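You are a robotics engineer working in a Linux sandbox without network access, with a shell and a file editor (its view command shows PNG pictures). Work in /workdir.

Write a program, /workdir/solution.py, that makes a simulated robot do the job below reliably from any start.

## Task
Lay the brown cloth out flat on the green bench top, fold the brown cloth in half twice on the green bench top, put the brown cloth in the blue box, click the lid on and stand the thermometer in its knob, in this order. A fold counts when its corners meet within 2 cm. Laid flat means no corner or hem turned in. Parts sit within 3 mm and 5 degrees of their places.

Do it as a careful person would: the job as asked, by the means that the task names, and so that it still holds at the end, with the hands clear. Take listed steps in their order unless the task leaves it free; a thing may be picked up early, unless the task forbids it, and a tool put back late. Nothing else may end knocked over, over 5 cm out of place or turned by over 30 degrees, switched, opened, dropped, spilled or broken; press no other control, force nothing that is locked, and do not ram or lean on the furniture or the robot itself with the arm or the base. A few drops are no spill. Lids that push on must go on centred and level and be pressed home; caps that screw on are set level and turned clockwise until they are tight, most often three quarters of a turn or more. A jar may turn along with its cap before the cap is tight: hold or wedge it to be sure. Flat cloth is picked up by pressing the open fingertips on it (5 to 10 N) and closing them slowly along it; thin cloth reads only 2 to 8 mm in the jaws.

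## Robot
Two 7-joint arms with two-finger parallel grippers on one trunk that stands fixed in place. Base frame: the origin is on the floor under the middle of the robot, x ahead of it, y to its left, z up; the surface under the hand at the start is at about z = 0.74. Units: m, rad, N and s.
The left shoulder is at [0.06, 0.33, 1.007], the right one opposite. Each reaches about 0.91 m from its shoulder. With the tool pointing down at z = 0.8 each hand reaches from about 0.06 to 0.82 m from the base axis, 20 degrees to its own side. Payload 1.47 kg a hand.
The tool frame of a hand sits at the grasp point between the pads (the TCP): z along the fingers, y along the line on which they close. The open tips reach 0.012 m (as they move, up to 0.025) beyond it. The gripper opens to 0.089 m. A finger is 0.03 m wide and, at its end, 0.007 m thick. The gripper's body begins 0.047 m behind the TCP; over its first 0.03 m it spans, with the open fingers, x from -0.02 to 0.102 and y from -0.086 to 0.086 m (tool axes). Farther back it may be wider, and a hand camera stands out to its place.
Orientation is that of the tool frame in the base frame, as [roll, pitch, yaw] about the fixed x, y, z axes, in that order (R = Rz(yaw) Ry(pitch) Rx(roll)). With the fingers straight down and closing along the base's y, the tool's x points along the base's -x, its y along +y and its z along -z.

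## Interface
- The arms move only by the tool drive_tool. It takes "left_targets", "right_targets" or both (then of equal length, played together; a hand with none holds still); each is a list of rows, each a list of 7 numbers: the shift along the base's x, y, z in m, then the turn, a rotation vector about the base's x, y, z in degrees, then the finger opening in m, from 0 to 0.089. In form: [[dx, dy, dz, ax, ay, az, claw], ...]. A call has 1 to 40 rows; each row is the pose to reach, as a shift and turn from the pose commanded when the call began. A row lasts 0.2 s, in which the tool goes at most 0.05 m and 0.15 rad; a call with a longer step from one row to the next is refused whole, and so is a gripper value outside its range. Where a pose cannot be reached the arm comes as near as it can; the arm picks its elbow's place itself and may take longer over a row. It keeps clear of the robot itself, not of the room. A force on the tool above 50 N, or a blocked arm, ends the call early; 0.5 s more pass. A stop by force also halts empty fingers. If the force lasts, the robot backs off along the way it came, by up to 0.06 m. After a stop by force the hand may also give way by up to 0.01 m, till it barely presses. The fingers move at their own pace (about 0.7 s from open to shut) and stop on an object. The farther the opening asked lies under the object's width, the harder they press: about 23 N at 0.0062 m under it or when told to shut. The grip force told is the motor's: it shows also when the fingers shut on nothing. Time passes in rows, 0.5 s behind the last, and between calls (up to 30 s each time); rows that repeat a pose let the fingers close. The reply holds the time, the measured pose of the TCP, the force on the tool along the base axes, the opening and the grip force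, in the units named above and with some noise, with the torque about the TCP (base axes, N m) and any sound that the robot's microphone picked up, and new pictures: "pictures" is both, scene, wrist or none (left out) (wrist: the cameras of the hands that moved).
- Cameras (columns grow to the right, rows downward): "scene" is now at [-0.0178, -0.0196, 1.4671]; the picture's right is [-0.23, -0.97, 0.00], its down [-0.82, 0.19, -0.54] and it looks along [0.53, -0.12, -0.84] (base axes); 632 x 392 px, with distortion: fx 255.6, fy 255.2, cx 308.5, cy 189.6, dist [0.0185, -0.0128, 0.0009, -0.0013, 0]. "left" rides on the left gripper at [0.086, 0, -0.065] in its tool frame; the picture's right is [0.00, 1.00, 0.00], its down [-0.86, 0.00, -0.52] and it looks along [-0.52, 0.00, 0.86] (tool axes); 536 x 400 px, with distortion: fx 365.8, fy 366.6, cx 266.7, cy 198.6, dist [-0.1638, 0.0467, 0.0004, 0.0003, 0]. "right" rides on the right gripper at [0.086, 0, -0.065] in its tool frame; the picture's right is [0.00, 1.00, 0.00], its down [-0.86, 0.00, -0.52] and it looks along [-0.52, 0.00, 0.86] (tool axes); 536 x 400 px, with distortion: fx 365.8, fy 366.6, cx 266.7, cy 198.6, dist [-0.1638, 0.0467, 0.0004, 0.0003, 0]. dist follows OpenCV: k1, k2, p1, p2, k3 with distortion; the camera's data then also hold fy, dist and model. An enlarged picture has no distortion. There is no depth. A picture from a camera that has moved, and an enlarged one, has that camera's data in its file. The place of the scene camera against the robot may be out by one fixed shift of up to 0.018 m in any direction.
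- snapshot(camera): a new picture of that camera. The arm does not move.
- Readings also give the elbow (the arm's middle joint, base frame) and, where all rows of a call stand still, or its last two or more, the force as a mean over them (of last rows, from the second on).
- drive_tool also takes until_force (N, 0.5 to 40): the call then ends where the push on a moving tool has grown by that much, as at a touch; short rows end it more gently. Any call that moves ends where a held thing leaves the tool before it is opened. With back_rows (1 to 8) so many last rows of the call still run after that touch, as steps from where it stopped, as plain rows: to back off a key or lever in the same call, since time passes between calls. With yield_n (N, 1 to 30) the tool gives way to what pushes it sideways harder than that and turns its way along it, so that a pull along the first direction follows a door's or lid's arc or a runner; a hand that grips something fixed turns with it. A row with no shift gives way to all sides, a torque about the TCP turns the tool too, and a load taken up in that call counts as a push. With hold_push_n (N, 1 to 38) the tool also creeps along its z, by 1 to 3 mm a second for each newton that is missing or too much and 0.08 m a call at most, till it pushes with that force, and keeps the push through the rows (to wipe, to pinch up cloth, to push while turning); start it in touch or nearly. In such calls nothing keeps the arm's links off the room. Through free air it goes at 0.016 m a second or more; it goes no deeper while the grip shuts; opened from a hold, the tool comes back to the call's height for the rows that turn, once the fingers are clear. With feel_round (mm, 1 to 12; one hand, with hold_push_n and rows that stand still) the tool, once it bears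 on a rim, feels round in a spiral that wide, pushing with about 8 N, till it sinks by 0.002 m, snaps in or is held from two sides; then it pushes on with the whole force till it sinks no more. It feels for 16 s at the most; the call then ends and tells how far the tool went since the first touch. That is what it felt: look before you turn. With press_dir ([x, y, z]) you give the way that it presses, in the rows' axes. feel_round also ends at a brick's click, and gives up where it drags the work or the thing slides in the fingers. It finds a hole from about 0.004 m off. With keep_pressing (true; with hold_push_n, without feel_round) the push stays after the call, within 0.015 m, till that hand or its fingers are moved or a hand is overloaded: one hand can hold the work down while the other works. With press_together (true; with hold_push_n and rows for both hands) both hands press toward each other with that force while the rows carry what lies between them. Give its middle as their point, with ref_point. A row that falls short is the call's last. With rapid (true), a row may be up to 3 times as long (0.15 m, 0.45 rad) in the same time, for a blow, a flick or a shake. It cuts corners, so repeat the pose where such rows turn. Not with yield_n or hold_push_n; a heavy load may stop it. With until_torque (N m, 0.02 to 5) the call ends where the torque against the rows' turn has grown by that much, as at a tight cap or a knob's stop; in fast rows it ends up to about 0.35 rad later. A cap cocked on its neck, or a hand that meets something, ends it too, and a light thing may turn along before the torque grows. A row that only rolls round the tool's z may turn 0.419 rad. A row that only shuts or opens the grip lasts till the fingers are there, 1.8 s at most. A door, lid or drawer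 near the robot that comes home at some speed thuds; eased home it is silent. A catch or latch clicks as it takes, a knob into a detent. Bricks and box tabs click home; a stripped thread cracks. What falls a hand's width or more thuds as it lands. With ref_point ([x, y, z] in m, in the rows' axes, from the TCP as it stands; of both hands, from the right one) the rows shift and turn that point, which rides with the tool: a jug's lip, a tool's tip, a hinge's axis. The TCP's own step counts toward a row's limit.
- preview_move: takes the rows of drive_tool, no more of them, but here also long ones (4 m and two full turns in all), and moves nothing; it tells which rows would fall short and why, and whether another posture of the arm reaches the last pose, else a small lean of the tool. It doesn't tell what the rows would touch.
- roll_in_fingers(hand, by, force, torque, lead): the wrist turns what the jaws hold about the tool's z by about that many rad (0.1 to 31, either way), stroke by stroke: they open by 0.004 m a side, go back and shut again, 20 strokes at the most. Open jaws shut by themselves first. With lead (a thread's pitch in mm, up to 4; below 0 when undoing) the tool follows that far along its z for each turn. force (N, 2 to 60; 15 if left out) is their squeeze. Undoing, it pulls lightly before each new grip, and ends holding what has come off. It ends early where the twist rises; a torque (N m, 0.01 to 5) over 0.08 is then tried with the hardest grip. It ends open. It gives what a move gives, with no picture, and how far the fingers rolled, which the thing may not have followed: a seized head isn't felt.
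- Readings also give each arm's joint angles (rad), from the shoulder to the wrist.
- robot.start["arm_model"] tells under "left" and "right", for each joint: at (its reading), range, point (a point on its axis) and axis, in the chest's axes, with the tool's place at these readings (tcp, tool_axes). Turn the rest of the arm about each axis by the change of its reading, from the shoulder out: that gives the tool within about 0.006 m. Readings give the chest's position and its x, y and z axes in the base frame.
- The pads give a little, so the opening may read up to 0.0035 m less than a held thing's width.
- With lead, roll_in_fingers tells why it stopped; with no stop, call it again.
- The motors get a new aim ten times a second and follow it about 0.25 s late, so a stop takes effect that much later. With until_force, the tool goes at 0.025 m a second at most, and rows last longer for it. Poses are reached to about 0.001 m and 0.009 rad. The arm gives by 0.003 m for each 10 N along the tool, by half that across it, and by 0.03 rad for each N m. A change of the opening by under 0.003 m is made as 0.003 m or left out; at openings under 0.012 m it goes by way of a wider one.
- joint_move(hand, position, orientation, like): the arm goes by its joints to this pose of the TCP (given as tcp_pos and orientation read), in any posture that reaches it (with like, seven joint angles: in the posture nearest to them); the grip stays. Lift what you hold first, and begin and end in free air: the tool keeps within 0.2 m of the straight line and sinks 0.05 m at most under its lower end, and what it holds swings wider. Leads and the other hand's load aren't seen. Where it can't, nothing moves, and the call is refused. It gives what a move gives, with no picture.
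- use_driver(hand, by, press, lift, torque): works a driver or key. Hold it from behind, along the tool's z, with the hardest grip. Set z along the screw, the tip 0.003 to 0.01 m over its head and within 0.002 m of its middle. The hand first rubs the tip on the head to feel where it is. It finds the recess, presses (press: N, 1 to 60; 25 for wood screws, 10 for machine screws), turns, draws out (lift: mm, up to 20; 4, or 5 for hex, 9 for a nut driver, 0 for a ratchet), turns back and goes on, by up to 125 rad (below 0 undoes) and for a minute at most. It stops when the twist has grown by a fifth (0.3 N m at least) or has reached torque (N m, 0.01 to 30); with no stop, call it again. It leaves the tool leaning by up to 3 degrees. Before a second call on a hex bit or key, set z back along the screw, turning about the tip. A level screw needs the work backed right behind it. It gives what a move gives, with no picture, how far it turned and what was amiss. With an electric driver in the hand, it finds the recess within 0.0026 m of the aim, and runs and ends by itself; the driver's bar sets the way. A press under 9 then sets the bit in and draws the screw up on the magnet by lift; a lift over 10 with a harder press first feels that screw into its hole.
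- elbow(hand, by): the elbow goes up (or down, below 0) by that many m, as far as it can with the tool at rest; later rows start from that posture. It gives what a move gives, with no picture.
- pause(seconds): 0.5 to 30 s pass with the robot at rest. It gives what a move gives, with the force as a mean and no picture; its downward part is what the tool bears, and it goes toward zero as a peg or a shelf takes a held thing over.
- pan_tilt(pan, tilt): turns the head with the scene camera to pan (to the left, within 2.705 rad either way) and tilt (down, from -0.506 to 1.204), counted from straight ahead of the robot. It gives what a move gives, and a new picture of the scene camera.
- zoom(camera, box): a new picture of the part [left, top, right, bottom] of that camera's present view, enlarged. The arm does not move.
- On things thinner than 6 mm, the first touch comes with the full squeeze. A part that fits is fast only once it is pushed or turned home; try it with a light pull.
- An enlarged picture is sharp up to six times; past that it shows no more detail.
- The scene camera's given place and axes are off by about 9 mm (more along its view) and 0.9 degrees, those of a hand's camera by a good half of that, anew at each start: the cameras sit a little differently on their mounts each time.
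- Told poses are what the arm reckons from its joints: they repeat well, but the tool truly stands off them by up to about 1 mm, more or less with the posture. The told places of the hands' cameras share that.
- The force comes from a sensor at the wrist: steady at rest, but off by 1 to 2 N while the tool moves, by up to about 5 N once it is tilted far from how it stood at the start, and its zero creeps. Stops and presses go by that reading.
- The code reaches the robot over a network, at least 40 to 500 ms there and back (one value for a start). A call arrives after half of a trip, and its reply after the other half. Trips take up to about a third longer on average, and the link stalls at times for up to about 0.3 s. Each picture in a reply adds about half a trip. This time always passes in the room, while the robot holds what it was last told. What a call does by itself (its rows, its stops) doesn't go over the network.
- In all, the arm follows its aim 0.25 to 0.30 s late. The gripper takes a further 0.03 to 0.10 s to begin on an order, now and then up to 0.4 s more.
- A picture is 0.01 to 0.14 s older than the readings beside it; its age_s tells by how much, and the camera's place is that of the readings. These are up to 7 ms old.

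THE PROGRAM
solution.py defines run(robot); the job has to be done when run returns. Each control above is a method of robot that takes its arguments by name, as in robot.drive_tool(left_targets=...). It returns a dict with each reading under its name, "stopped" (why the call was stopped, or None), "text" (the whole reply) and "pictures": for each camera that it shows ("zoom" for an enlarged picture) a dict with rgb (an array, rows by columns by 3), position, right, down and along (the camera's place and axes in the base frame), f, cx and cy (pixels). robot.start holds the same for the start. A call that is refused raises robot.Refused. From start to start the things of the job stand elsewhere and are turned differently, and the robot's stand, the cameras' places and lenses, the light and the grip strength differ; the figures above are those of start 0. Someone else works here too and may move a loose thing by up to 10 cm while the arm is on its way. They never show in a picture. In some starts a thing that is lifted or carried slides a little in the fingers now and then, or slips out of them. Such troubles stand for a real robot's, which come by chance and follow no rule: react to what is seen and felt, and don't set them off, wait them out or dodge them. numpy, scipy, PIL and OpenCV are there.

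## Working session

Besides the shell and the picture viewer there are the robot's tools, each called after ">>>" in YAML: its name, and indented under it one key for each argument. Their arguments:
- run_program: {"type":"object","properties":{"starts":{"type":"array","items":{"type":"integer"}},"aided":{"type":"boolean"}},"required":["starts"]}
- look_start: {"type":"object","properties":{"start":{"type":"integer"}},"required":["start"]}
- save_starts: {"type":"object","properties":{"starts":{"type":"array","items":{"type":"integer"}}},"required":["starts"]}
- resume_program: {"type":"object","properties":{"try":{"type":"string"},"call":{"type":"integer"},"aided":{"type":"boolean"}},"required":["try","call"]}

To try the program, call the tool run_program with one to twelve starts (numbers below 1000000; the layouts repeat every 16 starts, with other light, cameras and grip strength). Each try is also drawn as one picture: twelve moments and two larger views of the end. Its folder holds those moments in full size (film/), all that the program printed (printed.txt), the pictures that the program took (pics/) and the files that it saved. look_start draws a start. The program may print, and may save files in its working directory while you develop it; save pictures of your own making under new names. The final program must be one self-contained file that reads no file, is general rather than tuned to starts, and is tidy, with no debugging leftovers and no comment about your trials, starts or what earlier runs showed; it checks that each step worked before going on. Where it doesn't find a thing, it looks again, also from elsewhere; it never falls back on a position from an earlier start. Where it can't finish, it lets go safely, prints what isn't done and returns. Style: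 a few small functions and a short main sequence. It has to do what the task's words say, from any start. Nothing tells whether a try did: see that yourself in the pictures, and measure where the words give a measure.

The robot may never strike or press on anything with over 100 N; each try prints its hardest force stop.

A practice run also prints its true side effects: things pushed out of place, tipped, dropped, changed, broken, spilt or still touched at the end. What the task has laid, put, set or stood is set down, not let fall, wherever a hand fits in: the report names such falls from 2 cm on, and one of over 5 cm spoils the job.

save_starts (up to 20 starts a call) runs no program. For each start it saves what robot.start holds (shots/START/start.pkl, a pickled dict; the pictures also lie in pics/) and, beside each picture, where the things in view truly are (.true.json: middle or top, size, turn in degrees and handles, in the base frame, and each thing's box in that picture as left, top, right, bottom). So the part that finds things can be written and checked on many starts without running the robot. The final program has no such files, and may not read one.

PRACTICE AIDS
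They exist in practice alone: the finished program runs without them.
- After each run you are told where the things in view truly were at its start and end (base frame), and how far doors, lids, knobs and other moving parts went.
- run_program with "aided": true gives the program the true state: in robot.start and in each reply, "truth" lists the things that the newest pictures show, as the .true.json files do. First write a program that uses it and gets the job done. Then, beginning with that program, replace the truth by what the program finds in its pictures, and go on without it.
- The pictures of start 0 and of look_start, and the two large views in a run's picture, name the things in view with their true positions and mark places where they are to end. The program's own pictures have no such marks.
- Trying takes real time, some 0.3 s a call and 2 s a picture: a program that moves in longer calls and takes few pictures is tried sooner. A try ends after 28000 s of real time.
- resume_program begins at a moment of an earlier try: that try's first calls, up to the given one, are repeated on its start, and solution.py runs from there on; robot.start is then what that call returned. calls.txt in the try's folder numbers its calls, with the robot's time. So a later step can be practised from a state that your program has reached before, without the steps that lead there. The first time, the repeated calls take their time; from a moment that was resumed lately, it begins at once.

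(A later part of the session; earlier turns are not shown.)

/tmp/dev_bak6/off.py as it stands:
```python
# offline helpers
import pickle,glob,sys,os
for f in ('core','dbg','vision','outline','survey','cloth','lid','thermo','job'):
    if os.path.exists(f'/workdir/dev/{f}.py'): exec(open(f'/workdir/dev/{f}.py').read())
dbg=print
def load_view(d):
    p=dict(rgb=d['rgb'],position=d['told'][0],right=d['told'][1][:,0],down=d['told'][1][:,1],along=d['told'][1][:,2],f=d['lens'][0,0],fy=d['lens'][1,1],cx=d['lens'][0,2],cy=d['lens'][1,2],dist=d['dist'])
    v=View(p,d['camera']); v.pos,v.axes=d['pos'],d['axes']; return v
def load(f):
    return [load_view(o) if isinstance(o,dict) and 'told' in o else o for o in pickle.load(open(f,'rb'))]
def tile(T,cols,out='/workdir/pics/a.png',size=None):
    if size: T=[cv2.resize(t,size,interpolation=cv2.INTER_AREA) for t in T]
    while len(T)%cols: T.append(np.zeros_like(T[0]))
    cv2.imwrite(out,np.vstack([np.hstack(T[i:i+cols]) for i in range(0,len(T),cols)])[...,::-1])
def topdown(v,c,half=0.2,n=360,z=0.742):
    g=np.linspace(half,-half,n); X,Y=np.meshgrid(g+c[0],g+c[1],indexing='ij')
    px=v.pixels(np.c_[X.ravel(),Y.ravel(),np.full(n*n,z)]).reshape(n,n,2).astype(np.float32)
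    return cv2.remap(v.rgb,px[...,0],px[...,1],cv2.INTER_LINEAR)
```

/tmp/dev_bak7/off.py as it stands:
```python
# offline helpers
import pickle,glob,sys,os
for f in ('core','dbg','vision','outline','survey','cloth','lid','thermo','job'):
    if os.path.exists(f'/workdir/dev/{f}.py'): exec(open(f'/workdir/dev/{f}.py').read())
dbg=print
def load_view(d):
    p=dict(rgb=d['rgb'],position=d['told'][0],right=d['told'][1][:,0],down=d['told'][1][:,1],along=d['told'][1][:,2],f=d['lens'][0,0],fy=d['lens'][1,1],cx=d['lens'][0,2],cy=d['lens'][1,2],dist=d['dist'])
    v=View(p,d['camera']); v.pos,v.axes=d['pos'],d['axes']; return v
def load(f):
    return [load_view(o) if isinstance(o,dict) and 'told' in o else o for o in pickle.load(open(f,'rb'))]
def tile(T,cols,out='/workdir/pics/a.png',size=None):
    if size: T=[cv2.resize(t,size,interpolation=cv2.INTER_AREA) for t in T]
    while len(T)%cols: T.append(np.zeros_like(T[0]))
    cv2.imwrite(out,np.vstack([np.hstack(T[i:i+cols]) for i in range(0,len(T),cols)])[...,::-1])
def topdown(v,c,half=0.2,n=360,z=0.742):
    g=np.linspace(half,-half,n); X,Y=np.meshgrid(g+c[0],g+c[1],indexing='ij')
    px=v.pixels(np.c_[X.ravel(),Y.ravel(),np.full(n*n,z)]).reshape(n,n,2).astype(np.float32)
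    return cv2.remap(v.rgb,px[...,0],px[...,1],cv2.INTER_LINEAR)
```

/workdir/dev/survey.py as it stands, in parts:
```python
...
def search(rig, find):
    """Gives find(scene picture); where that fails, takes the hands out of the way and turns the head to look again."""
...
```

View /workdir/pics/a.png

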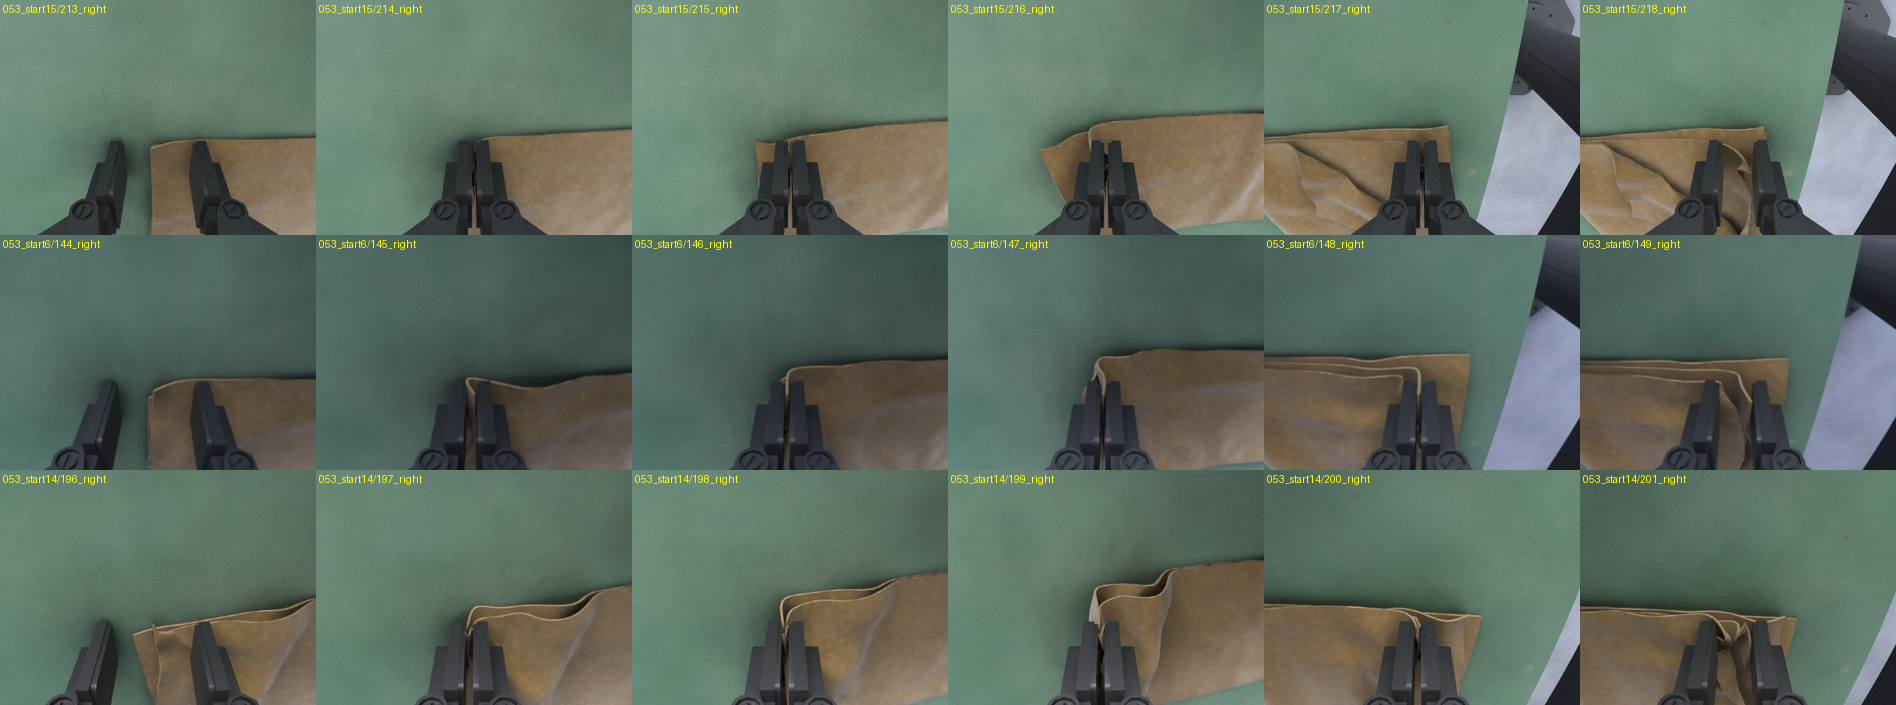

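```bash
cd /workdir && cat > /tmp/shear.py <<'E'
import sys,re,glob,ast,numpy as np
for r in sys.argv[1:]:
  for d in sorted(glob.glob(f'/workdir/runs/{r}_*'),key=lambda d:int(d.split('start')[1])):
    L=list(open(d+'/log.txt')); k=None; st=None; pre=None
    for i,l in enumerate(L):
        if 'TRUE cloth  [' in l:
            k=np.array(ast.literal_eval(re.search(r'\[\[.*\]\]',l).group(0)))*1000
            if st==0 and len(k)==4 and len(pre)==4 and H is not None:
                D=np.linalg.norm(k[:,None]-k,axis=2); j=1 if D[0,1]<D[0,3] else 3
                pairs=sorted([[0,j],[2,4-j]],key=lambda p:k[p,0].mean())
                # far half of the flat cloth trails (top)
                turn=T
                pairs=[sorted(p,key=lambda i:pre[i,0]*(1 if turn<0 else -1)) for p in pairs]
                bar=(H[:2]-H[2:]); bar/=np.linalg.norm(bar); e=np.array([bar[1],-bar[0]]); mid=(H[:2]+H[2:])/2
                sgn=1 if turn<0 else -1
                pa=[sgn*(pre[p[1],:2]-pre[p[0],:2])@bar for p in pairs]
                po=[abs((pre[p[1],:2]-mid)@e)-abs((pre[p[0],:2]-mid)@e) for p in pairs]
                print(d[-11:].replace('start',''),'turn',int(turn),'pred along',np.round(pa),'got',np.round([k[p[1],0]-k[p[0],0] for p in pairs]),'pred out',np.round(po),'got',np.round([k[p[0],1]-k[p[1],1] for p in pairs]),'z',[int(k[p[1],2]-k[p[0],2]) for p in pairs])
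            st=None
        if l.startswith('STAGE'): st=int(l.split()[1]); pre=k; H=None
        if st==0 and 'press<pinch' in l and H is None:
            m=re.findall(r'[lr] \[([-\d.]+), ([-\d.]+), [-\d.]+\] y(\S+)',l); H=np.array([float(x) for a in m for x in a[:2]])*1000; y0=float(m[1][2])
        if st==0 and 'through<lay' in l: T=float(re.findall(r'r \[.*?\] y(\S+)',l)[0])-y0
E
python3 /tmp/shear.py 051 052 053; cat dev/off.py; cat runs/053_start15/pics/216_right.json
```

```text
/051_3 turn -91 pred along [ -4. -13.] got [ -6. -13.] pred out [ 4. -4.] got [5. 4.] z [2, 5]
/051_4 turn -89 pred along [9. 1.] got [8. 0.] pred out [-13.  -3.] got [0. 3.] z [16, 7]
/051_5 turn -89 pred along [ 2. -9.] got [  2. -10.] pred out [-10.  -9.] got [-2.  4.] z [20, 6]
/051_6 turn -92 pred along [5. 4.] got [ 1. -1.] pred out [-14. -14.] got [2. 5.] z [4, 0]
/051_9 turn -92 pred along [4. 2.] got [2. 0.] pred out [-10.   6.] got [-1.  8.] z [13, 2]
051_11 turn -90 pred along [-3. -6.] got [-5. -8.] pred out [ -6. -10.] got [4. 3.] z [1, 13]
/052_4 turn -92 pred along [ -2. -10.] got [-4. -6.] pred out [-5. -0.] got [3. 3.] z [5, 3]
/052_5 turn -92 pred along [ 2. -4.] got [-4. -4.] pred out [-4.  1.] got [4. 4.] z [4, 4]
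/052_6 turn -90 pred along [3. 6.] got [2. 3.] pred out [-8. -4.] got [5. 5.] z [1, 6]
/052_7 turn -90 pred along [ 3. -2.] got [ 6. -5.] pred out [-0. -5.] got [-11.   2.] z [21, 0]
/052_9 turn -90 pred along [-14.  -9.] got [-10.  -7.] pred out [-1.  4.] got [9. 5.] z [6, 2]
052_11 turn -86 pred along [11.  8.] got [0. 1.] pred out [ 8. -3.] got [6. 7.] z [2, 5]
/053_0 turn -93 pred along [14. 16.] got [8. 7.] pred out [-2. -5.] got [4. 3.] z [6, 3]
/053_2 turn -89 pred along [ -6. -13.] got [-10.  -9.] pred out [-7.  0.] got [5. 8.] z [3, 0]
/053_3 turn -89 pred along [ -9. -14.] got [ -7. -10.] pred out [-1.  7.] got [4. 7.] z [4, 3]
/053_4 turn -87 pred along [-3. -5.] got [-5. -2.] pred out [ 1. -1.] got [8. 5.] z [1, 2]
/053_6 turn -94 pred along [-5.  3.] got [-4. -1.] pred out [-5. -6.] got [ 7. 11.] z [0, 6]
053_12 turn -90 pred along [ 8. 17.] got [2. 7.] pred out [  2. -12.] got [7. 0.] z [7, 7]
053_14 turn -91 pred along [13.  4.] got [9. 0.] pred out [2. 5.] got [6. 3.] z [5, 11]
053_15 turn -91 pred along [3. 7.] got [2. 3.] pred out [-4.  0.] got [6. 2.] z [5, 10]
# offline helpers
import pickle,glob,sys,os
for f in ('core','dbg','vision','outline','survey','cloth','fold','lid','thermo','job'):
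    if os.path.exists(f'/workdir/dev/{f}.py'): exec(open(f'/workdir/dev/{f}.py').read())
dbg=print
def load_view(d):
    p=dict(rgb=d['rgb'],position=d['told'][0],right=d['told'][1][:,0],down=d['told'][1][:,1],along=d['told'][1][:,2],f=d['lens'][0,0],fy=d['lens'][1,1],cx=d['lens'][0,2],cy=d['lens'][1,2],dist=d['dist'])
    v=View(p,d['camera']); v.pos,v.axes=d['pos'],d['axes']; return v
def load(f):
    return [load_view(o) if isinstance(o,dict) and 'told' in o else o for o in pickle.load(open(f,'rb'))]
def tile(T,cols,out='/workdir/pics/a.png',size=None):
    if size: T=[cv2.resize(t,size,interpolation=cv2.INTER_AREA) for t in T]
    while len(T)%cols: T.append(np.zeros_like(T[0]))
    cv2.imwrite(out,np.vstack([np.hstack(T[i:i+cols]) for i in range(0,len(T),cols)])[...,::-1])
def topdown(v,c,half=0.2,n=360,z=0.742):
    g=np.linspace(half,-half,n); X,Y=np.meshgrid(g+c[0],g+c[1],indexing='ij')
    px=v.pixels(np.c_[X.ravel(),Y.ravel(),np.full(n*n,z)]).reshape(n,n,2).astype(np.float32)
    return cv2.remap(v.rgb,px[...,0],px[...,1],cv2.INTER_LINEAR)
{"position": [0.623, -0.1628, 0.8569], "right": [-0.9914, -0.0289, 0.1277], "down": [0.0411, 0.8574, 0.513], "along": [-0.1243, 0.5139, -0.8488], "f": 365.8, "cx": 266.7, "cy": 198.6, "fy": 366.6, "dist": [-0.1638, 0.0467, 0.0004, 0.0003, 0], "model": "radial", "age_s": 0.043}
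```

```bash
cd /workdir && cat /tmp/seq.py | head -50; for d in runs/04[79]_* runs/05[0-3]_*; do awk -v d=${d:5} '/SEEN/{n++; a=$NF; if(s!=""){print d,"#" n-1,s,p,"->",a; s=""} p=a} /STROKE/{s=$2" "$4" "$6}' $d/log.txt; done | sed 's/start//' | column -c 200
```

```text
# seq.py COLS PX run:from-to ... : states with the pinches really taken (from the log) and true corners
exec(open('/workdir/dev/off.py').read())
import ast
T=[]; n=int(sys.argv[2]); C=int(sys.argv[1])
for a in sys.argv[3:]:
    r,rg=(a.split(':')+['1-99'])[:2]; lo,hi=map(int,rg.split('-'))
    L=open(f'runs/{r}/log.txt').read().split('SEEN')[1:]
    for k,(f,part) in enumerate(zip(sorted(glob.glob(f'runs/{r}/*_cloth.pkl')),L),1):
        if not lo<=k<=hi: continue
        v,line,tr=load(f)
        c=(line.max(0)+line.min(0))/2; half=0.19
        im=topdown(v,c,half,n); im=np.clip((im.astype(float)-25)*1.4,0,255).astype(np.uint8)
        px=lambda q:(int((half-(q[1]-c[1]))/2/half*n),int((half-(q[0]-c[0]))/2/half*n))
        if tr and 'own_corners' in tr and len(tr['own_corners'])==4 and min(np.linalg.norm(line-np.mean(tr['own_corners'],0)[:2],axis=1))<0.3:
            for j,Pt in enumerate(tr['own_corners']):
                p=px(v.on_plane(v.pixels([Pt]),0.742)[0])
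                cv2.circle(im,p,2,(255,0,0),-1); cv2.putText(im,'z%d'%((Pt[2]-0.741)*1000),(min(max(p[0]-10,0),n-25),p[1]+(14 if p[1]<n/2 else -6)),0,0.38,(255,255,255),1)
        for l in part.split('\n'):
            if re.match(r'\[\d+\] go<pinch',l):
                for h,x,y,yaw,w in re.findall(r'\| (l|r) \[([-\d.]+), ([-\d.]+), [-\d.]+\] y(-?\d+) .*? w([\d.]+)',l):
                    p=np.array([float(x),float(y)]); d=direction(float(yaw)+90); e=across(d)
                    for s in(-1,1): cv2.line(im,px(p+s*d*float(w)/2-0.012*e),px(p+s*d*float(w)/2+0.012*e),(0,255,255) if h=='l' else (255,0,255),1)
            if 'STROKE' in l:
                q=[np.array([float(x) for x in g.split()]) for g in re.findall(r'\[([-\d. ]+)\]',l)]
                m=re.search(r'pull ([\d.]+)',l)
                if m: cv2.circle(im,px(q[0]),5,(0,0,255),2); cv2.arrowedLine(im,px(q[2]),px(q[2]+unit(q[2]-q[0])*float(m[1])),(0,0,255),1); cv2.putText(im,m[1],(n//2-15,n//2),0,0.4,(0,0,255),1)
                else: cv2.arrowedLine(im,px(q[0]),px(q[1]),(0,90,0),2); cv2.circle(im,px(q[2]),4,(0,90,0),2)
        st=re.search(r'STAGE (\S+)',part)
        cv2.putText(im,'%s #%d s%s %s'%(r.replace('_start','_'),k,st and st.group(1),'FAIL' if 'FAILED' in part.split('DONE')[0] else ''),(3,12),0,0.4,(255,255,0),1); T.append(im)
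    if os.environ.get('ROWS'):
        while len(T)%C: T.append(np.zeros_like(T[0]))
tile(T,C)bash: column: command not found
```

```bash
cd /workdir && for d in runs/04[79]_* runs/05[0-3]_*; do awk -v d=${d:5} '/SEEN/{n++; a=$NF; if(s!=""){printf "%s:%d %s %s>%s | ", d, n-1,s,p,a; s=""} p=a} /STROKE/{s=$4" "$6}' $d/log.txt; done | sed 's/_start/_/g' | fold -w 220
```

```text
049_0:6 way lack 0.722>0.696 | 049_1:2 -28 0.074 0.865>0.908 | 049_1:3 64 0.072 0.908>0.942 | 049_1:4 -10 0.020 0.942>0.954 | 049_1:5 64 0.048 0.954>0.937 | 049_1:6 126 0.030 0.937>0.963 | 049_1:7 -141 0.026 0.963>0.975 
| 049_1:8 -51 0.012 0.975>0.981 | 049_1:9 -123 0.030 0.981>0.972 | 049_1:10 103 0.013 0.972>1.007 | 049_1:11 -167 0.008 1.007>1.016 | 049_10:4 way lack 0.788>0.768 | 049_10:5 65 0.120 0.768>0.850 | 049_10:6 -57 0.058 0.8
50>0.853 | 049_10:7 way lack 0.853>0.881 | 049_10:8 way lack 0.881>0.933 | 049_10:9 way lack 0.933>0.884 | 049_10:10 way lack 0.884>0.899 | 049_10:11 way lack 0.899>0.920 | 049_11:2 -32 0.074 0.740>0.514 | 049_11:4 -42 0
.102 0.669>0.651 | 049_11:5 -93 0.090 0.651>0.724 | 049_11:6 52 0.064 0.724>0.423 | 049_2:2 -129 0.090 0.883>0.828 | 049_2:3 way lack 0.828>0.851 | 049_2:4 -83 0.052 0.851>0.865 | 049_2:5 -92 0.045 0.865>0.879 | 049_2:6 
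-89 0.041 0.879>0.878 | 049_2:7 way lack 0.878>0.836 | 049_2:8 way lack 0.836>0.827 | 049_2:9 way lack 0.827>0.779 | 049_2:10 122 0.106 0.779>0.754 | 049_2:11 -43 0.042 0.754>0.796 | 049_2:12 way lack 0.796>0.830 | 049_2
:13 90 0.044 0.830>0.852 | 049_2:14 way lack 0.852>0.817 | 049_2:15 way lack 0.817>0.864 | 049_2:16 -47 0.044 0.864>0.652 | 049_2:17 164 0.024 0.652>0.704 | 049_3:3 21 0.066 0.829>0.917 | 049_3:4 37 0.054 0.917>0.914 | 0
49_3:5 -49 0.044 0.914>0.919 | 049_3:6 -145 0.064 0.919>0.934 | 049_3:7 133 0.036 0.934>0.914 | 049_3:8 way lack 0.914>1.022 | 049_4:2 way lack 0.859>0.821 | 049_4:3 -32 0.062 0.821>0.799 | 049_4:4 way lack 0.799>0.815 |
 049_4:5 way lack 0.815>0.855 | 049_4:6 -106 0.040 0.855>0.869 | 049_4:7 way lack 0.869>0.926 | 049_4:8 -109 0.036 0.926>0.857 | 049_4:9 way lack 0.857>0.815 | 049_4:10 way lack 0.815>0.892 | 049_4:11 way lack 0.892>0.84
8 | 049_4:12 52 0.036 0.848>0.837 | 049_4:13 120 0.030 0.837>0.885 | 049_4:14 way lack 0.885>0.913 | 049_4:15 way lack 0.913>0.940 | 049_4:16 7 0.009 0.940>0.944 | 049_5:2 -129 0.060 0.861>0.819 | 049_5:3 way lack 0.819>
0.729 | 049_5:4 165 0.090 0.729>0.866 | 049_5:5 -22 0.042 0.866>0.854 | 049_5:6 77 0.088 0.854>0.932 | 049_5:7 -178 0.026 0.932>0.954 | 049_5:8 -86 0.024 0.954>0.978 | 049_5:9 163 0.018 0.978>0.958 | 049_5:10 71 0.030 0.
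958>1.012 | 049_5:11 71 0.018 1.012>1.011 | 049_5:12 way lack 1.011>1.023 | 049_6:2 -130 0.012 0.996>0.951 | 049_6:3 way lack 0.951>0.929 | 049_6:4 49 0.024 0.929>0.923 | 049_6:5 136 0.052 0.923>0.944 | 049_6:6 way lack 
0.944>1.000 | 049_7:3 33 0.122 0.656>0.451 | 049_7:6 -151 0.132 0.816>0.543 | 049_8:4 way lack 0.836>0.870 | 049_8:5 -133 0.102 0.870>0.769 | 049_8:6 way lack 0.769>0.877 | 049_8:7 109 0.030 0.877>0.926 | 049_8:8 way lac
k 0.926>0.921 | 049_8:9 way lack 0.921>0.909 | 049_8:10 way lack 0.909>0.930 | 049_9:5 -152 0.074 0.817>0.869 | 049_9:6 133 0.092 0.869>0.811 | 049_9:7 -129 0.092 0.811>0.926 | 049_9:8 -37 0.060 0.926>0.949 | 049_9:9 45 
0.030 0.949>0.936 | 049_9:10 way lack 0.936>0.918 | 049_9:11 90 0.026 0.918>0.979 | 052_0:8 90 0.050 0.928>0.933 | 052_0:9 89 0.042 0.933>0.927 | 052_0:10 90 0.024 0.927>0.919 | 052_0:12 -2 0.022 0.978>0.983 | 052_1:6 -8
9 0.032 0.934>0.936 | 052_1:7 -89 0.032 0.936>0.937 | 052_1:9 -94 0.044 0.921>0.920 | 052_1:10 -94 0.040 0.920>0.917 | 052_1:12 -92 0.068 0.930>0.937 | 052_2:4 -85 0.048 0.839>0.841 | 052_2:5 -175 0.076 0.841>0.842 | 052
_2:6 -84 0.030 0.842>0.846 | 052_2:9 6 0.048 0.853>0.847 | 052_2:10 -175 0.040 0.847>0.848 | 052_2:11 -83 0.036 0.848>0.860 | 052_2:12 6 0.036 0.860>0.855 | 052_5:4 -90 0.024 0.950>0.957 | 052_5:5 -90 0.030 0.957>0.961 |
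 052_5:6 -90 0.024 0.961>0.954 | 052_6:6 180 0.118 0.939>0.940 | 052_6:7 -90 0.044 0.940>0.939 | 052_6:8 -90 0.028 0.939>0.928 | 052_8:3 -175 0.016 0.680>0.697 | 052_8:6 -178 0.016 0.850>0.872 | 053_1:3 176 0.030 0.930>0
.940 | 053_13:9 -178 0.016 0.967>0.973 | 053_7:13 177 0.018 1.005>1.011 | 
```

```bash
cd /workdir && for s in 2 7 12 13; do grep -n -A12 CRIMP runs/053_start$s/log.txt | grep -E 'CRIMP|press<crimp|go<crimp' | cut -c1-150 | sed "s/^/$s /"; done; ROWS=1 python3 /tmp/seq.py 8 240 053_start7:1-16 053_start13:1-16 > /dev/null
```

```text
2 186:   CRIMP (0.02, 0.045, 0.013) [0.007  0.001  0.0011 0.0147] [0.3796 0.2636]
2 191-[131] go<crimp<pack_cloth  t=243.4 | l [0.4099, 0.2329, 0.7705] y44 l[0, 0] F[0.0, 0.3, 0.0] w0.0444
2 192-[132] press<crimp<pack_cloth  t=245.4 | l [0.4114, 0.232, 0.7654] y44 l[0, 0] F[-0.1, 0.4, 6.5] w0.0448
2 193-[133] press<crimp<pack_cloth  t=247.9 | l [0.4228, 0.2207, 0.7669] y44 l[0, 0] F[-1.9, 0.9, 9.6] w0.0124
2 194-[134] press<crimp<pack_cloth  t=250.4 | l [0.4073, 0.236, 0.7631] y44 l[0, 0] F[0.3, -0.7, 5.3] w0.0576
2 195-[135] go<crimp<pack_cloth  t=251.7 | l [0.4056, 0.2362, 0.8111] y44 l[0, 0] F[0.1, 0.2, -0.2] w0.0572
7 159:   CRIMP (0.011, 0.05, 0.013) [0.0064 0.0019 0.0019 0.0165] [0.3225 0.2695]
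7 164-[111] go<crimp<pack_cloth  t=229.8 | l [0.3451, 0.2419, 0.7698] y39 l[0, 0] F[-0.2, -0.4, 0.0] w0.0496
7 165-[112] press<crimp<pack_cloth  t=232.1 | l [0.3475, 0.2403, 0.7632] y39 l[0, 0] F[-1.3, -2.2, 8.2] w0.0506
7 166-[113] press<crimp<pack_cloth  t=234.9 | l [0.3589, 0.227, 0.7664] y39 l[0, 0] F[-2.4, 0.9, 9.8] w0.0125
7 167-[114] press<crimp<pack_cloth  t=237.8 | l [0.3431, 0.2457, 0.7618] y40 l[0, 0] F[0.2, -1.1, 4.4] w0.0621
7 168-[115] go<crimp<pack_cloth  t=239.4 | l [0.3414, 0.2468, 0.8106] y40 l[0, 0] F[-0.2, -0.2, -0.5] w0.0614
7 176:   CRIMP (0.011, 0.036, 0.013) [0.0056 0.0007 0.0008 0.0246] [0.3196 0.2724]
7 181-[121] go<crimp<pack_cloth  t=248.8 | l [0.3385, 0.2496, 0.7695] y40 l[0, 0] F[-0.5, 0.0, -0.1] w0.0365
7 182-[122] press<crimp<pack_cloth  t=251.0 | l [0.3407, 0.2483, 0.765] y40 l[0, 0] F[-0.2, -1.0, 7.1] w0.0368
7 183-[123] press<crimp<pack_cloth  t=253.8 | l [0.3465, 0.2408, 0.7653] y40 l[0, 0] F[-1.9, 2.0, 9.8] w0.0131
7 184-[124] press<crimp<pack_cloth  t=256.7 | l [0.3361, 0.2532, 0.7642] y40 l[0, 0] F[-0.7, -0.7, 4.9] w0.0483
7 185-[125] go<crimp<pack_cloth  t=258.3 | l [0.3344, 0.2542, 0.812] y40 l[0, 0] F[-0.4, -0.3, -0.4] w0.048
7 221:   CRIMP (0.011, 0.05, 0.013) [0.0149 0.0032 0.0018 0.0062] [ 0.3212 -0.1017]
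7 226-[148] go<crimp<pack_cloth  t=312.4 | r [0.344, -0.0737, 0.77] y-39 l[0, 0] F[-0.1, -0.3, 0.3] w0.0496
7 227-[149] press<crimp<pack_cloth  t=314.6 | r [0.3453, -0.0716, 0.7629] y-39 l[0, 0] F[-0.7, 0.6, 8.2] w0.0506
7 228-[150] press<crimp<pack_cloth  t=318.0 | r [0.3576, -0.0574, 0.7653] y-39 l[0, 0] F[0.2, -0.1, 7.5] w0.0128
7 229-[151] press<crimp<pack_cloth  t=320.8 | r [0.3411, -0.0777, 0.7611] y-39 l[0, 0] F[0.3, 0.7, 4.0] w0.0627
7 230-[152] go<crimp<pack_cloth  t=322.5 | r [0.3404, -0.0789, 0.8093] y-39 l[0, 0] F[0.1, -0.2, 0.1] w0.0624
7 238:   CRIMP (0.011, 0.036, 0.013) [0.0183 0.0027 0.0015 0.0072] [ 0.3207 -0.1032]
7 243-[158] go<crimp<pack_cloth  t=332.9 | r [0.3394, -0.0815, 0.7693] y-39 l[0, 0] F[0.0, -0.2, 0.1] w0.0365
7 244-[159] press<crimp<pack_cloth  t=335.2 | r [0.3409, -0.0798, 0.7646] y-39 l[0, 0] F[0.5, 0.7, 7.9] w0.0368
7 245-[160] press<crimp<pack_cloth  t=338.0 | r [0.3475, -0.0717, 0.7657] y-39 l[0, 0] F[-1.7, -1.0, 9.3] w0.0128
7 246-[161] press<crimp<pack_cloth  t=340.8 | r [0.3368, -0.0846, 0.764] y-40 l[1, 0] F[0.3, 0.1, 5.6] w0.0483
7 247-[162] go<crimp<pack_cloth  t=342.4 | r [0.3356, -0.0862, 0.8114] y-39 l[0, 0] F[0.1, 0.0, 0.2] w0.048
7 282:   CRIMP (0.011, 0.05, 0.013) [0.0095 0.0012 0.0009 0.0157] [0.3196 0.2625]
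7 287-[184] go<crimp<pack_cloth  t=398.0 | l [0.3436, 0.2349, 0.77] y41 l[0, 0] F[-0.2, 0.1, -0.2] w0.0496
7 288-[185] press<crimp<pack_cloth  t=400.3 | l [0.3456, 0.2341, 0.7634] y41 l[1, 0] F[0.4, -0.2, 5.8] w0.0499
7 289-[186] press<crimp<pack_cloth  t=403.1 | l [0.3571, 0.2216, 0.7654] y41 l[0, 0] F[-1.8, 1.5, 7.4] w0.0112
7 290-[187] press<crimp<pack_cloth  t=405.9 | l [0.3414, 0.2393, 0.7616] y41 l[1, 0] F[0.3, -0.2, 5.1] w0.0621
7 291-[188] go<crimp<pack_cloth  t=407.6 | l [0.3398, 0.2405, 0.8101] y41 l[0, 0] F[-0.2, 0.0, 0.2] w0.0614
7 299:   CRIMP (0.011, 0.036, 0.013) [0.009  0.0007 0.0009 0.0196] [0.3175 0.2645]
7 304-[194] go<crimp<pack_cloth  t=417.0 | l [0.3374, 0.2422, 0.7696] y42 l[0, 0] F[-0.2, -0.3, 0.1] w0.0358
7 305-[195] press<crimp<pack_cloth  t=419.2 | l [0.3386, 0.2418, 0.7651] y42 l[1, 0] F[-0.6, -1.3, 6.6] w0.0365
7 306-[196] press<crimp<pack_cloth  t=422.1 | l [0.3461, 0.2333, 0.7661] y42 l[0, 0] F[-0.7, 1.5, 6.9] w0.0125
7 307-[197] press<crimp<pack_cloth  t=424.9 | l [0.3349, 0.2459, 0.7644] y42 l[1, 0] F[0.7, -1.0, 3.9] w0.048
7 308-[198] go<crimp<pack_cloth  t=426.5 | l [0.333, 0.2473, 0.813] y42 l[0, 0] F[-0.1, 0.1, 0.2] w0.0477
7 316:   CRIMP (0.011, 0.05, 0.013) [0.009  0.0008 0.001  0.0216] [ 0.2966 -0.0566]
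7 321-[204] go<crimp<pack_cloth  t=437.1 | r [0.3243, -0.0327, 0.7704] y-49 l[0, 0] F[0.1, -0.2, 0.2] w0.0499
7 322-[205] press<crimp<pack_cloth  t=439.4 | r [0.3249, -0.0317, 0.7639] y-49 l[0, 0] F[-0.3, -0.8, 7.2] w0.0506
7 323-[206] press<crimp<pack_cloth  t=442.2 | r [0.3386, -0.0197, 0.7659] y-49 l[0, 0] F[-1.1, -1.7, 9.1] w0.0112
7 324-[207] press<crimp<pack_cloth  t=445.0 | r [0.3188, -0.0363, 0.7624] y-49 l[0, 0] F[0.3, -0.3, 0.2] w0.0614
7 325-[208] go<crimp<pack_cloth  t=446.6 | r [0.3193, -0.0369, 0.8126] y-49 l[0, 0] F[-0.1, -0.3, 0.2] w0.0614
7 333:   CRIMP (0.011, 0.036, 0.013) [0.0085 0.0008 0.0011 0.0211] [ 0.2956 -0.0581]
7 338-[214] go<crimp<pack_cloth  t=457.4 | r [0.3174, -0.0384, 0.7711] y-49 l[0, 0] F[0.2, 0.2, 0.3] w0.0358
7 339-[215] press<crimp<pack_cloth  t=459.7 | r [0.3181, -0.038, 0.7655] y-49 l[0, 0] F[-0.6, -1.2, 7.3] w0.0365
7 340-[216] press<crimp<pack_cloth  t=462.5 | r [0.3261, -0.0306, 0.7663] y-49 l[0, 0] F[-0.7, -1.7, 7.3] w0.0112
7 341-[217] press<crimp<pack_cloth  t=465.3 | r [0.3145, -0.0418, 0.7635] y-49 l[0, 0] F[0.6, -0.4, 5.6] w0.0486
7 342-[218] go<crimp<pack_cloth  t=467.0 | r [0.3125, -0.0434, 0.8111] y-49 l[0, 0] F[0.1, -0.4, 0.2] w0.0483
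7 395:   CRIMP (0.011, 0.05, 0.013) [0.0126 0.0034 0.0007 0.0065] [ 0.2988 -0.0824]
7 400-[251] go<crimp<pack_cloth  t=547.2 | r [0.3248, -0.0569, 0.7705] y-45 l[0, 0] F[0.1, -0.5, 0.4] w0.0499
7 401-[252] press<crimp<pack_cloth  t=549.5 | r [0.3256, -0.0555, 0.7629] y-45 l[0, 1] F[0.6, -0.8, 8.2] w0.0506
7 402-[253] press<crimp<pack_cloth  t=552.3 | r [0.3379, -0.0433, 0.7651] y-45 l[0, 1] F[-1.8, -1.9, 9.7] w0.0125
7 403-[254] press<crimp<pack_cloth  t=555.1 | r [0.3206, -0.0606, 0.7611] y-45 l[0, 1] F[0.0, -0.4, 4.8] w0.0621
7 404-[255] go<crimp<pack_cloth  t=556.7 | r [0.3201, -0.0616, 0.8092] y-45 l[0, 0] F[-0.1, -0.5, 0.4] w0.0614
7 412:   CRIMP (0.011, 0.036, 0.013) [0.0109 0.0036 0.0012 0.0085] [ 0.2983 -0.085 ]
7 417-[261] go<crimp<pack_cloth  t=567.5 | r [0.3187, -0.0648, 0.7704] y-45 l[0, 0] F[0.3, -0.4, 0.6] w0.0355
7 418-[262] press<crimp<pack_cloth  t=569.7 | r [0.3202, -0.063, 0.7647] y-45 l[1, 1] F[0.3, -0.3, 7.9] w0.0358
7 419-[263] press<crimp<pack_cloth  t=572.5 | r [0.3276, -0.0557, 0.7661] y-45 l[0, 0] F[-1.5, -1.6, 9.2] w0.0115
7 420-[264] press<crimp<pack_cloth  t=575.3 | r [0.3162, -0.0678, 0.7638] y-45 l[0, 1] F[0.2, 0.0, 6.0] w0.048
7 421-[265] go<crimp<pack_cloth  t=577.0 | r [0.3138, -0.0699, 0.8104] y-45 l[0, 0] F[0.1, -0.5, 0.4] w0.0477
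12 233:   CRIMP (0.011, 0.036, 0.013) [0.0055 0.0023 0.0027 0.0101] [0.3783 0.2306]
12 238-[152] go<crimp<pack_cloth  t=345.4 | l [0.3991, 0.211, 0.7693] y47 l[0, 0] F[0.1, 0.3, 0.0] w0.0359
12 239-[153] press<crimp<pack_cloth  t=347.6 | l [0.402, 0.2101, 0.7653] y48 l[0, 0] F[-0.3, 0.1, 7.8] w0.0367
12 240-[154] press<crimp<pack_cloth  t=350.2 | l [0.4098, 0.2037, 0.7663] y47 l[0, -1] F[-1.6, 1.4, 9.3] w0.0129
12 241-[155] press<crimp<pack_cloth  t=352.9 | l [0.3972, 0.2146, 0.7641] y47 l[1, 0] F[-0.1, -0.9, 5.7] w0.048
12 242-[156] go<crimp<pack_cloth  t=354.3 | l [0.3949, 0.2155, 0.811] y47 l[0, 0] F[0.1, -0.1, 0.0] w0.0476
12 250:   CRIMP (0.02, 0.045, 0.013) [0.0059 0.0019 0.0024 0.013 ] [0.3792 0.233 ]
12 255-[162] go<crimp<pack_cloth  t=363.0 | l [0.4111, 0.2042, 0.7703] y47 l[0, 0] F[0.1, 0.0, -0.1] w0.0452
12 256-[163] press<crimp<pack_cloth  t=365.8 | l [0.4128, 0.2035, 0.7651] y47 l[0, 0] F[0.9, -0.3, 5.3] w0.0452
12 257-[164] press<crimp<pack_cloth  t=368.4 | l [0.4233, 0.193, 0.7668] y47 l[0, 0] F[-1.6, 1.7, 9.2] w0.0125
12 258-[165] press<crimp<pack_cloth  t=371.1 | l [0.4076, 0.2074, 0.7631] y47 l[0, 0] F[0.6, -0.7, 3.9] w0.0577
12 259-[166] go<crimp<pack_cloth  t=372.7 | l [0.4057, 0.2083, 0.811] y47 l[0, 0] F[0.1, 0.1, 0.0] w0.0573
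13 211:   CRIMP (0.011, 0.036, 0.013) [0.0066 0.0028 0.0019 0.0141] [0.2996 0.1828]
13 216-[146] go<crimp<pack_cloth  t=257.8 | l [0.321, 0.1632, 0.7692] y47 l[0, 0] F[-0.1, -0.3, 0.1] w0.0359
13 217-[147] press<crimp<pack_cloth  t=259.8 | l [0.3233, 0.1615, 0.7649] y47 l[1, 0] F[-0.3, -1.4, 8.9] w0.0367
13 218-[148] press<crimp<pack_cloth  t=262.3 | l [0.3306, 0.1549, 0.7652] y46 l[0, 0] F[-1.2, 0.8, 8.1] w0.0124
13 219-[149] press<crimp<pack_cloth  t=264.7 | l [0.3188, 0.1659, 0.7641] y46 l[1, 0] F[0.2, -1.6, 4.7] w0.0481
13 220-[150] go<crimp<pack_cloth  t=266.0 | l [0.3167, 0.1676, 0.8118] y46 l[0, 0] F[-0.1, -0.2, 0.0] w0.0477
13 258:   CRIMP (0.011, 0.036, 0.013) [0.0133 0.0034 0.0002 0.0069] [ 0.3023 -0.114 ]
13 263-[175] go<crimp<pack_cloth  t=316.4 | r [0.3239, -0.0951, 0.7701] y-47 l[0, 0] F[0.5, -0.3, 0.6] w0.0363
13 264-[176] press<crimp<pack_cloth  t=318.4 | r [0.3258, -0.0931, 0.7649] y-47 l[0, 1] F[0.8, 0.5, 8.2] w0.0357
13 265-[177] press<crimp<pack_cloth  t=320.9 | r [0.3335, -0.0857, 0.7654] y-47 l[1, 0] F[0.4, -0.4, 7.9] w0.0115
13 266-[178] press<crimp<pack_cloth  t=323.3 | r [0.3203, -0.0984, 0.7642] y-47 l[0, 0] F[1.2, 0.1, 4.4] w0.0483
13 267-[179] go<crimp<pack_cloth  t=324.6 | r [0.3193, -0.0994, 0.8116] y-47 l[0, 0] F[0.4, -0.6, 0.4] w0.0481
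```

View /workdir/pics/a.png

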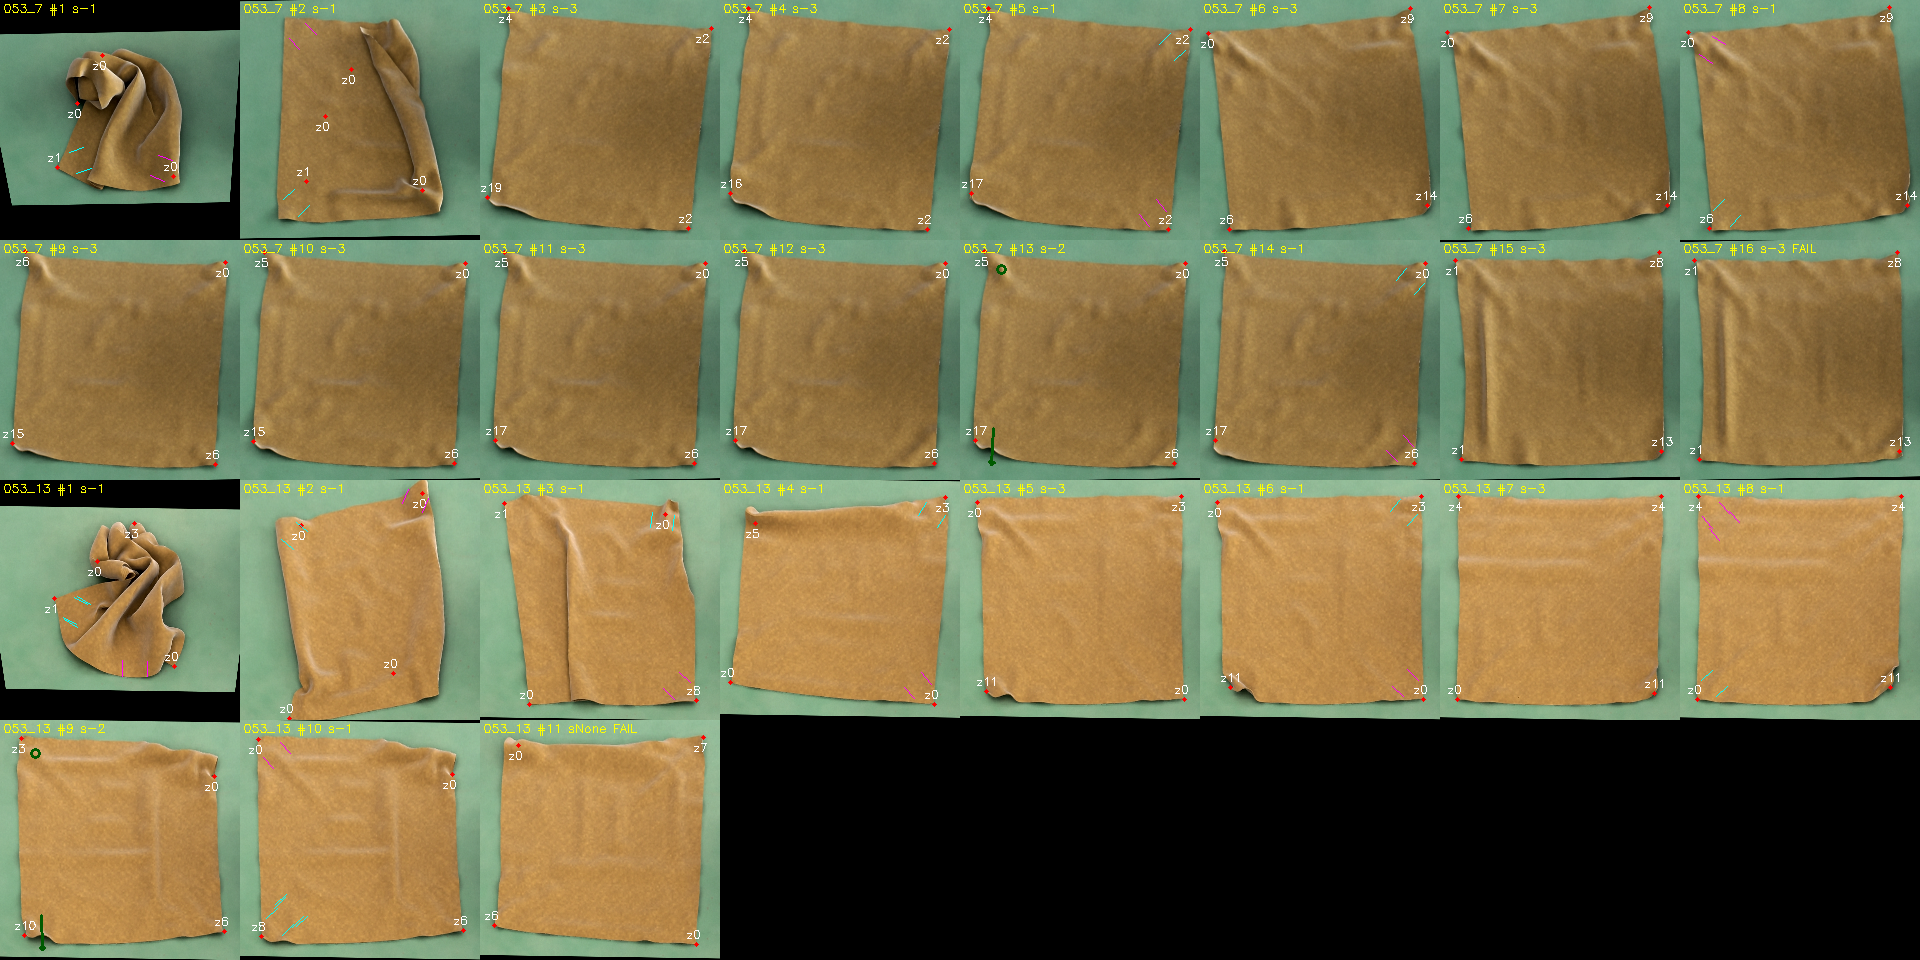

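```bash
cd /workdir && sed -e "s/'z',\[int.*/'| pre z bot',[int(pre[p[0],2]-741) for p in pairs],'top',[int(pre[p[1],2]-741) for p in pairs],'post bot',[int(k[p[0],2]-741) for p in pairs],'top',[int(k[p[1],2]-741) for p in pairs])/" -e "s/'pred along',np.round(pa),//; s/'pred out',np.round(po),//" /tmp/shear.py > /tmp/shear2.py; python3 /tmp/shear2.py 047 049 050 051 052 053 2>&1 | sed 's/got//g'
```

```text
/047_1 turn 77  [-11. -67.]  [219. -32.] | pre z bot [1, 3] top [0, 0] post bot [1, 3] top [0, 0]
/047_2 turn 75  [ 3. -3.]  [ 5. 13.] | pre z bot [0, 2] top [0, 2] post bot [0, 14] top [0, 21]
/047_3 turn 79  [-1.  0.]  [5. 9.] | pre z bot [12, 0] top [0, 1] post bot [0, 0] top [0, 2]
/047_5 turn 83  [2. 1.]  [4. 7.] | pre z bot [1, 1] top [5, 6] post bot [0, 4] top [11, 5]
/047_7 turn 83  [-277. -318.]  [-22.  -9.] | pre z bot [7, 9] top [0, 6] post bot [7, 9] top [0, 6]
/047_8 turn 74  [18. 16.]  [-3. -4.] | pre z bot [22, 2] top [0, 2] post bot [0, 0] top [6, 2]
047_10 turn 81  [-1. -2.]  [7. 5.] | pre z bot [1, 0] top [4, 4] post bot [0, 0] top [6, 8]
/049_1 turn 68  [1. 0.]  [-37. -31.] | pre z bot [0, 3] top [1, 0] post bot [0, 1] top [0, 0]
/049_3 turn 83  [-19.  -9.]  [48. 32.] | pre z bot [15, 0] top [0, 0] post bot [0, 0] top [0, 0]
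/049_5 turn 55  [-2. -1.]  [31. 29.] | pre z bot [0, 0] top [0, 0] post bot [0, 0] top [0, 0]
/049_6 turn 74  [2. 5.]  [8. 3.] | pre z bot [0, 1] top [7, 3] post bot [2, 0] top [5, 4]
/051_3 turn -91  [ -6. -13.]  [5. 4.] | pre z bot [9, 0] top [0, 9] post bot [0, 1] top [2, 6]
/051_4 turn -89  [8. 0.]  [0. 3.] | pre z bot [4, 0] top [15, 5] post bot [2, 0] top [18, 7]
/051_5 turn -89  [  2. -10.]  [-2.  4.] | pre z bot [0, 5] top [19, 0] post bot [2, 2] top [22, 8]
/051_6 turn -92  [ 1. -1.]  [2. 5.] | pre z bot [0, 5] top [2, 0] post bot [0, 0] top [4, 0]
/051_9 turn -92  [2. 0.]  [-1.  8.] | pre z bot [0, 2] top [13, 1] post bot [0, 0] top [13, 2]
051_11 turn -90  [-5. -8.]  [4. 3.] | pre z bot [3, 6] top [0, 9] post bot [0, 0] top [1, 13]
/052_4 turn -92  [-4. -6.]  [3. 3.] | pre z bot [1, 0] top [7, 2] post bot [0, 1] top [5, 4]
/052_5 turn -92  [-4. -4.]  [4. 4.] | pre z bot [2, 9] top [1, 1] post bot [0, 2] top [4, 6]
/052_6 turn -90  [2. 3.]  [5. 5.] | pre z bot [1, 6] top [0, 3] post bot [4, 0] top [5, 6]
/052_7 turn -90  [ 6. -5.]  [-11.   2.] | pre z bot [5, 0] top [12, 8] post bot [1, 7] top [22, 7]
/052_9 turn -90  [-10.  -7.]  [9. 5.] | pre z bot [1, 0] top [4, 5] post bot [10, 1] top [16, 3]
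052_11 turn -86  [0. 1.]  [6. 7.] | pre z bot [0, 4] top [2, 0] post bot [0, 0] top [2, 5]
/053_0 turn -93  [8. 7.]  [4. 3.] | pre z bot [0, 15] top [8, 4] post bot [2, 0] top [8, 3]
/053_2 turn -89  [-10.  -9.]  [5. 8.] | pre z bot [1, 6] top [4, 3] post bot [0, 0] top [3, 0]
/053_3 turn -89  [ -7. -10.]  [4. 7.] | pre z bot [0, 0] top [3, 1] post bot [2, 0] top [6, 3]
/053_4 turn -87  [-5. -2.]  [8. 5.] | pre z bot [0, 0] top [3, 9] post bot [0, 0] top [1, 2]
/053_6 turn -94  [-4. -1.]  [ 7. 11.] | pre z bot [4, 0] top [0, 5] post bot [0, 0] top [0, 6]
053_12 turn -90  [2. 7.]  [7. 0.] | pre z bot [5, 2] top [4, 3] post bot [0, 0] top [7, 7]
053_14 turn -91  [9. 0.]  [6. 3.] | pre z bot [0, 0] top [2, 8] post bot [0, 0] top [5, 11]
053_15 turn -91  [2. 3.]  [6. 2.] | pre z bot [1, 1] top [6, 8] post bot [0, 0] top [5, 10]
```

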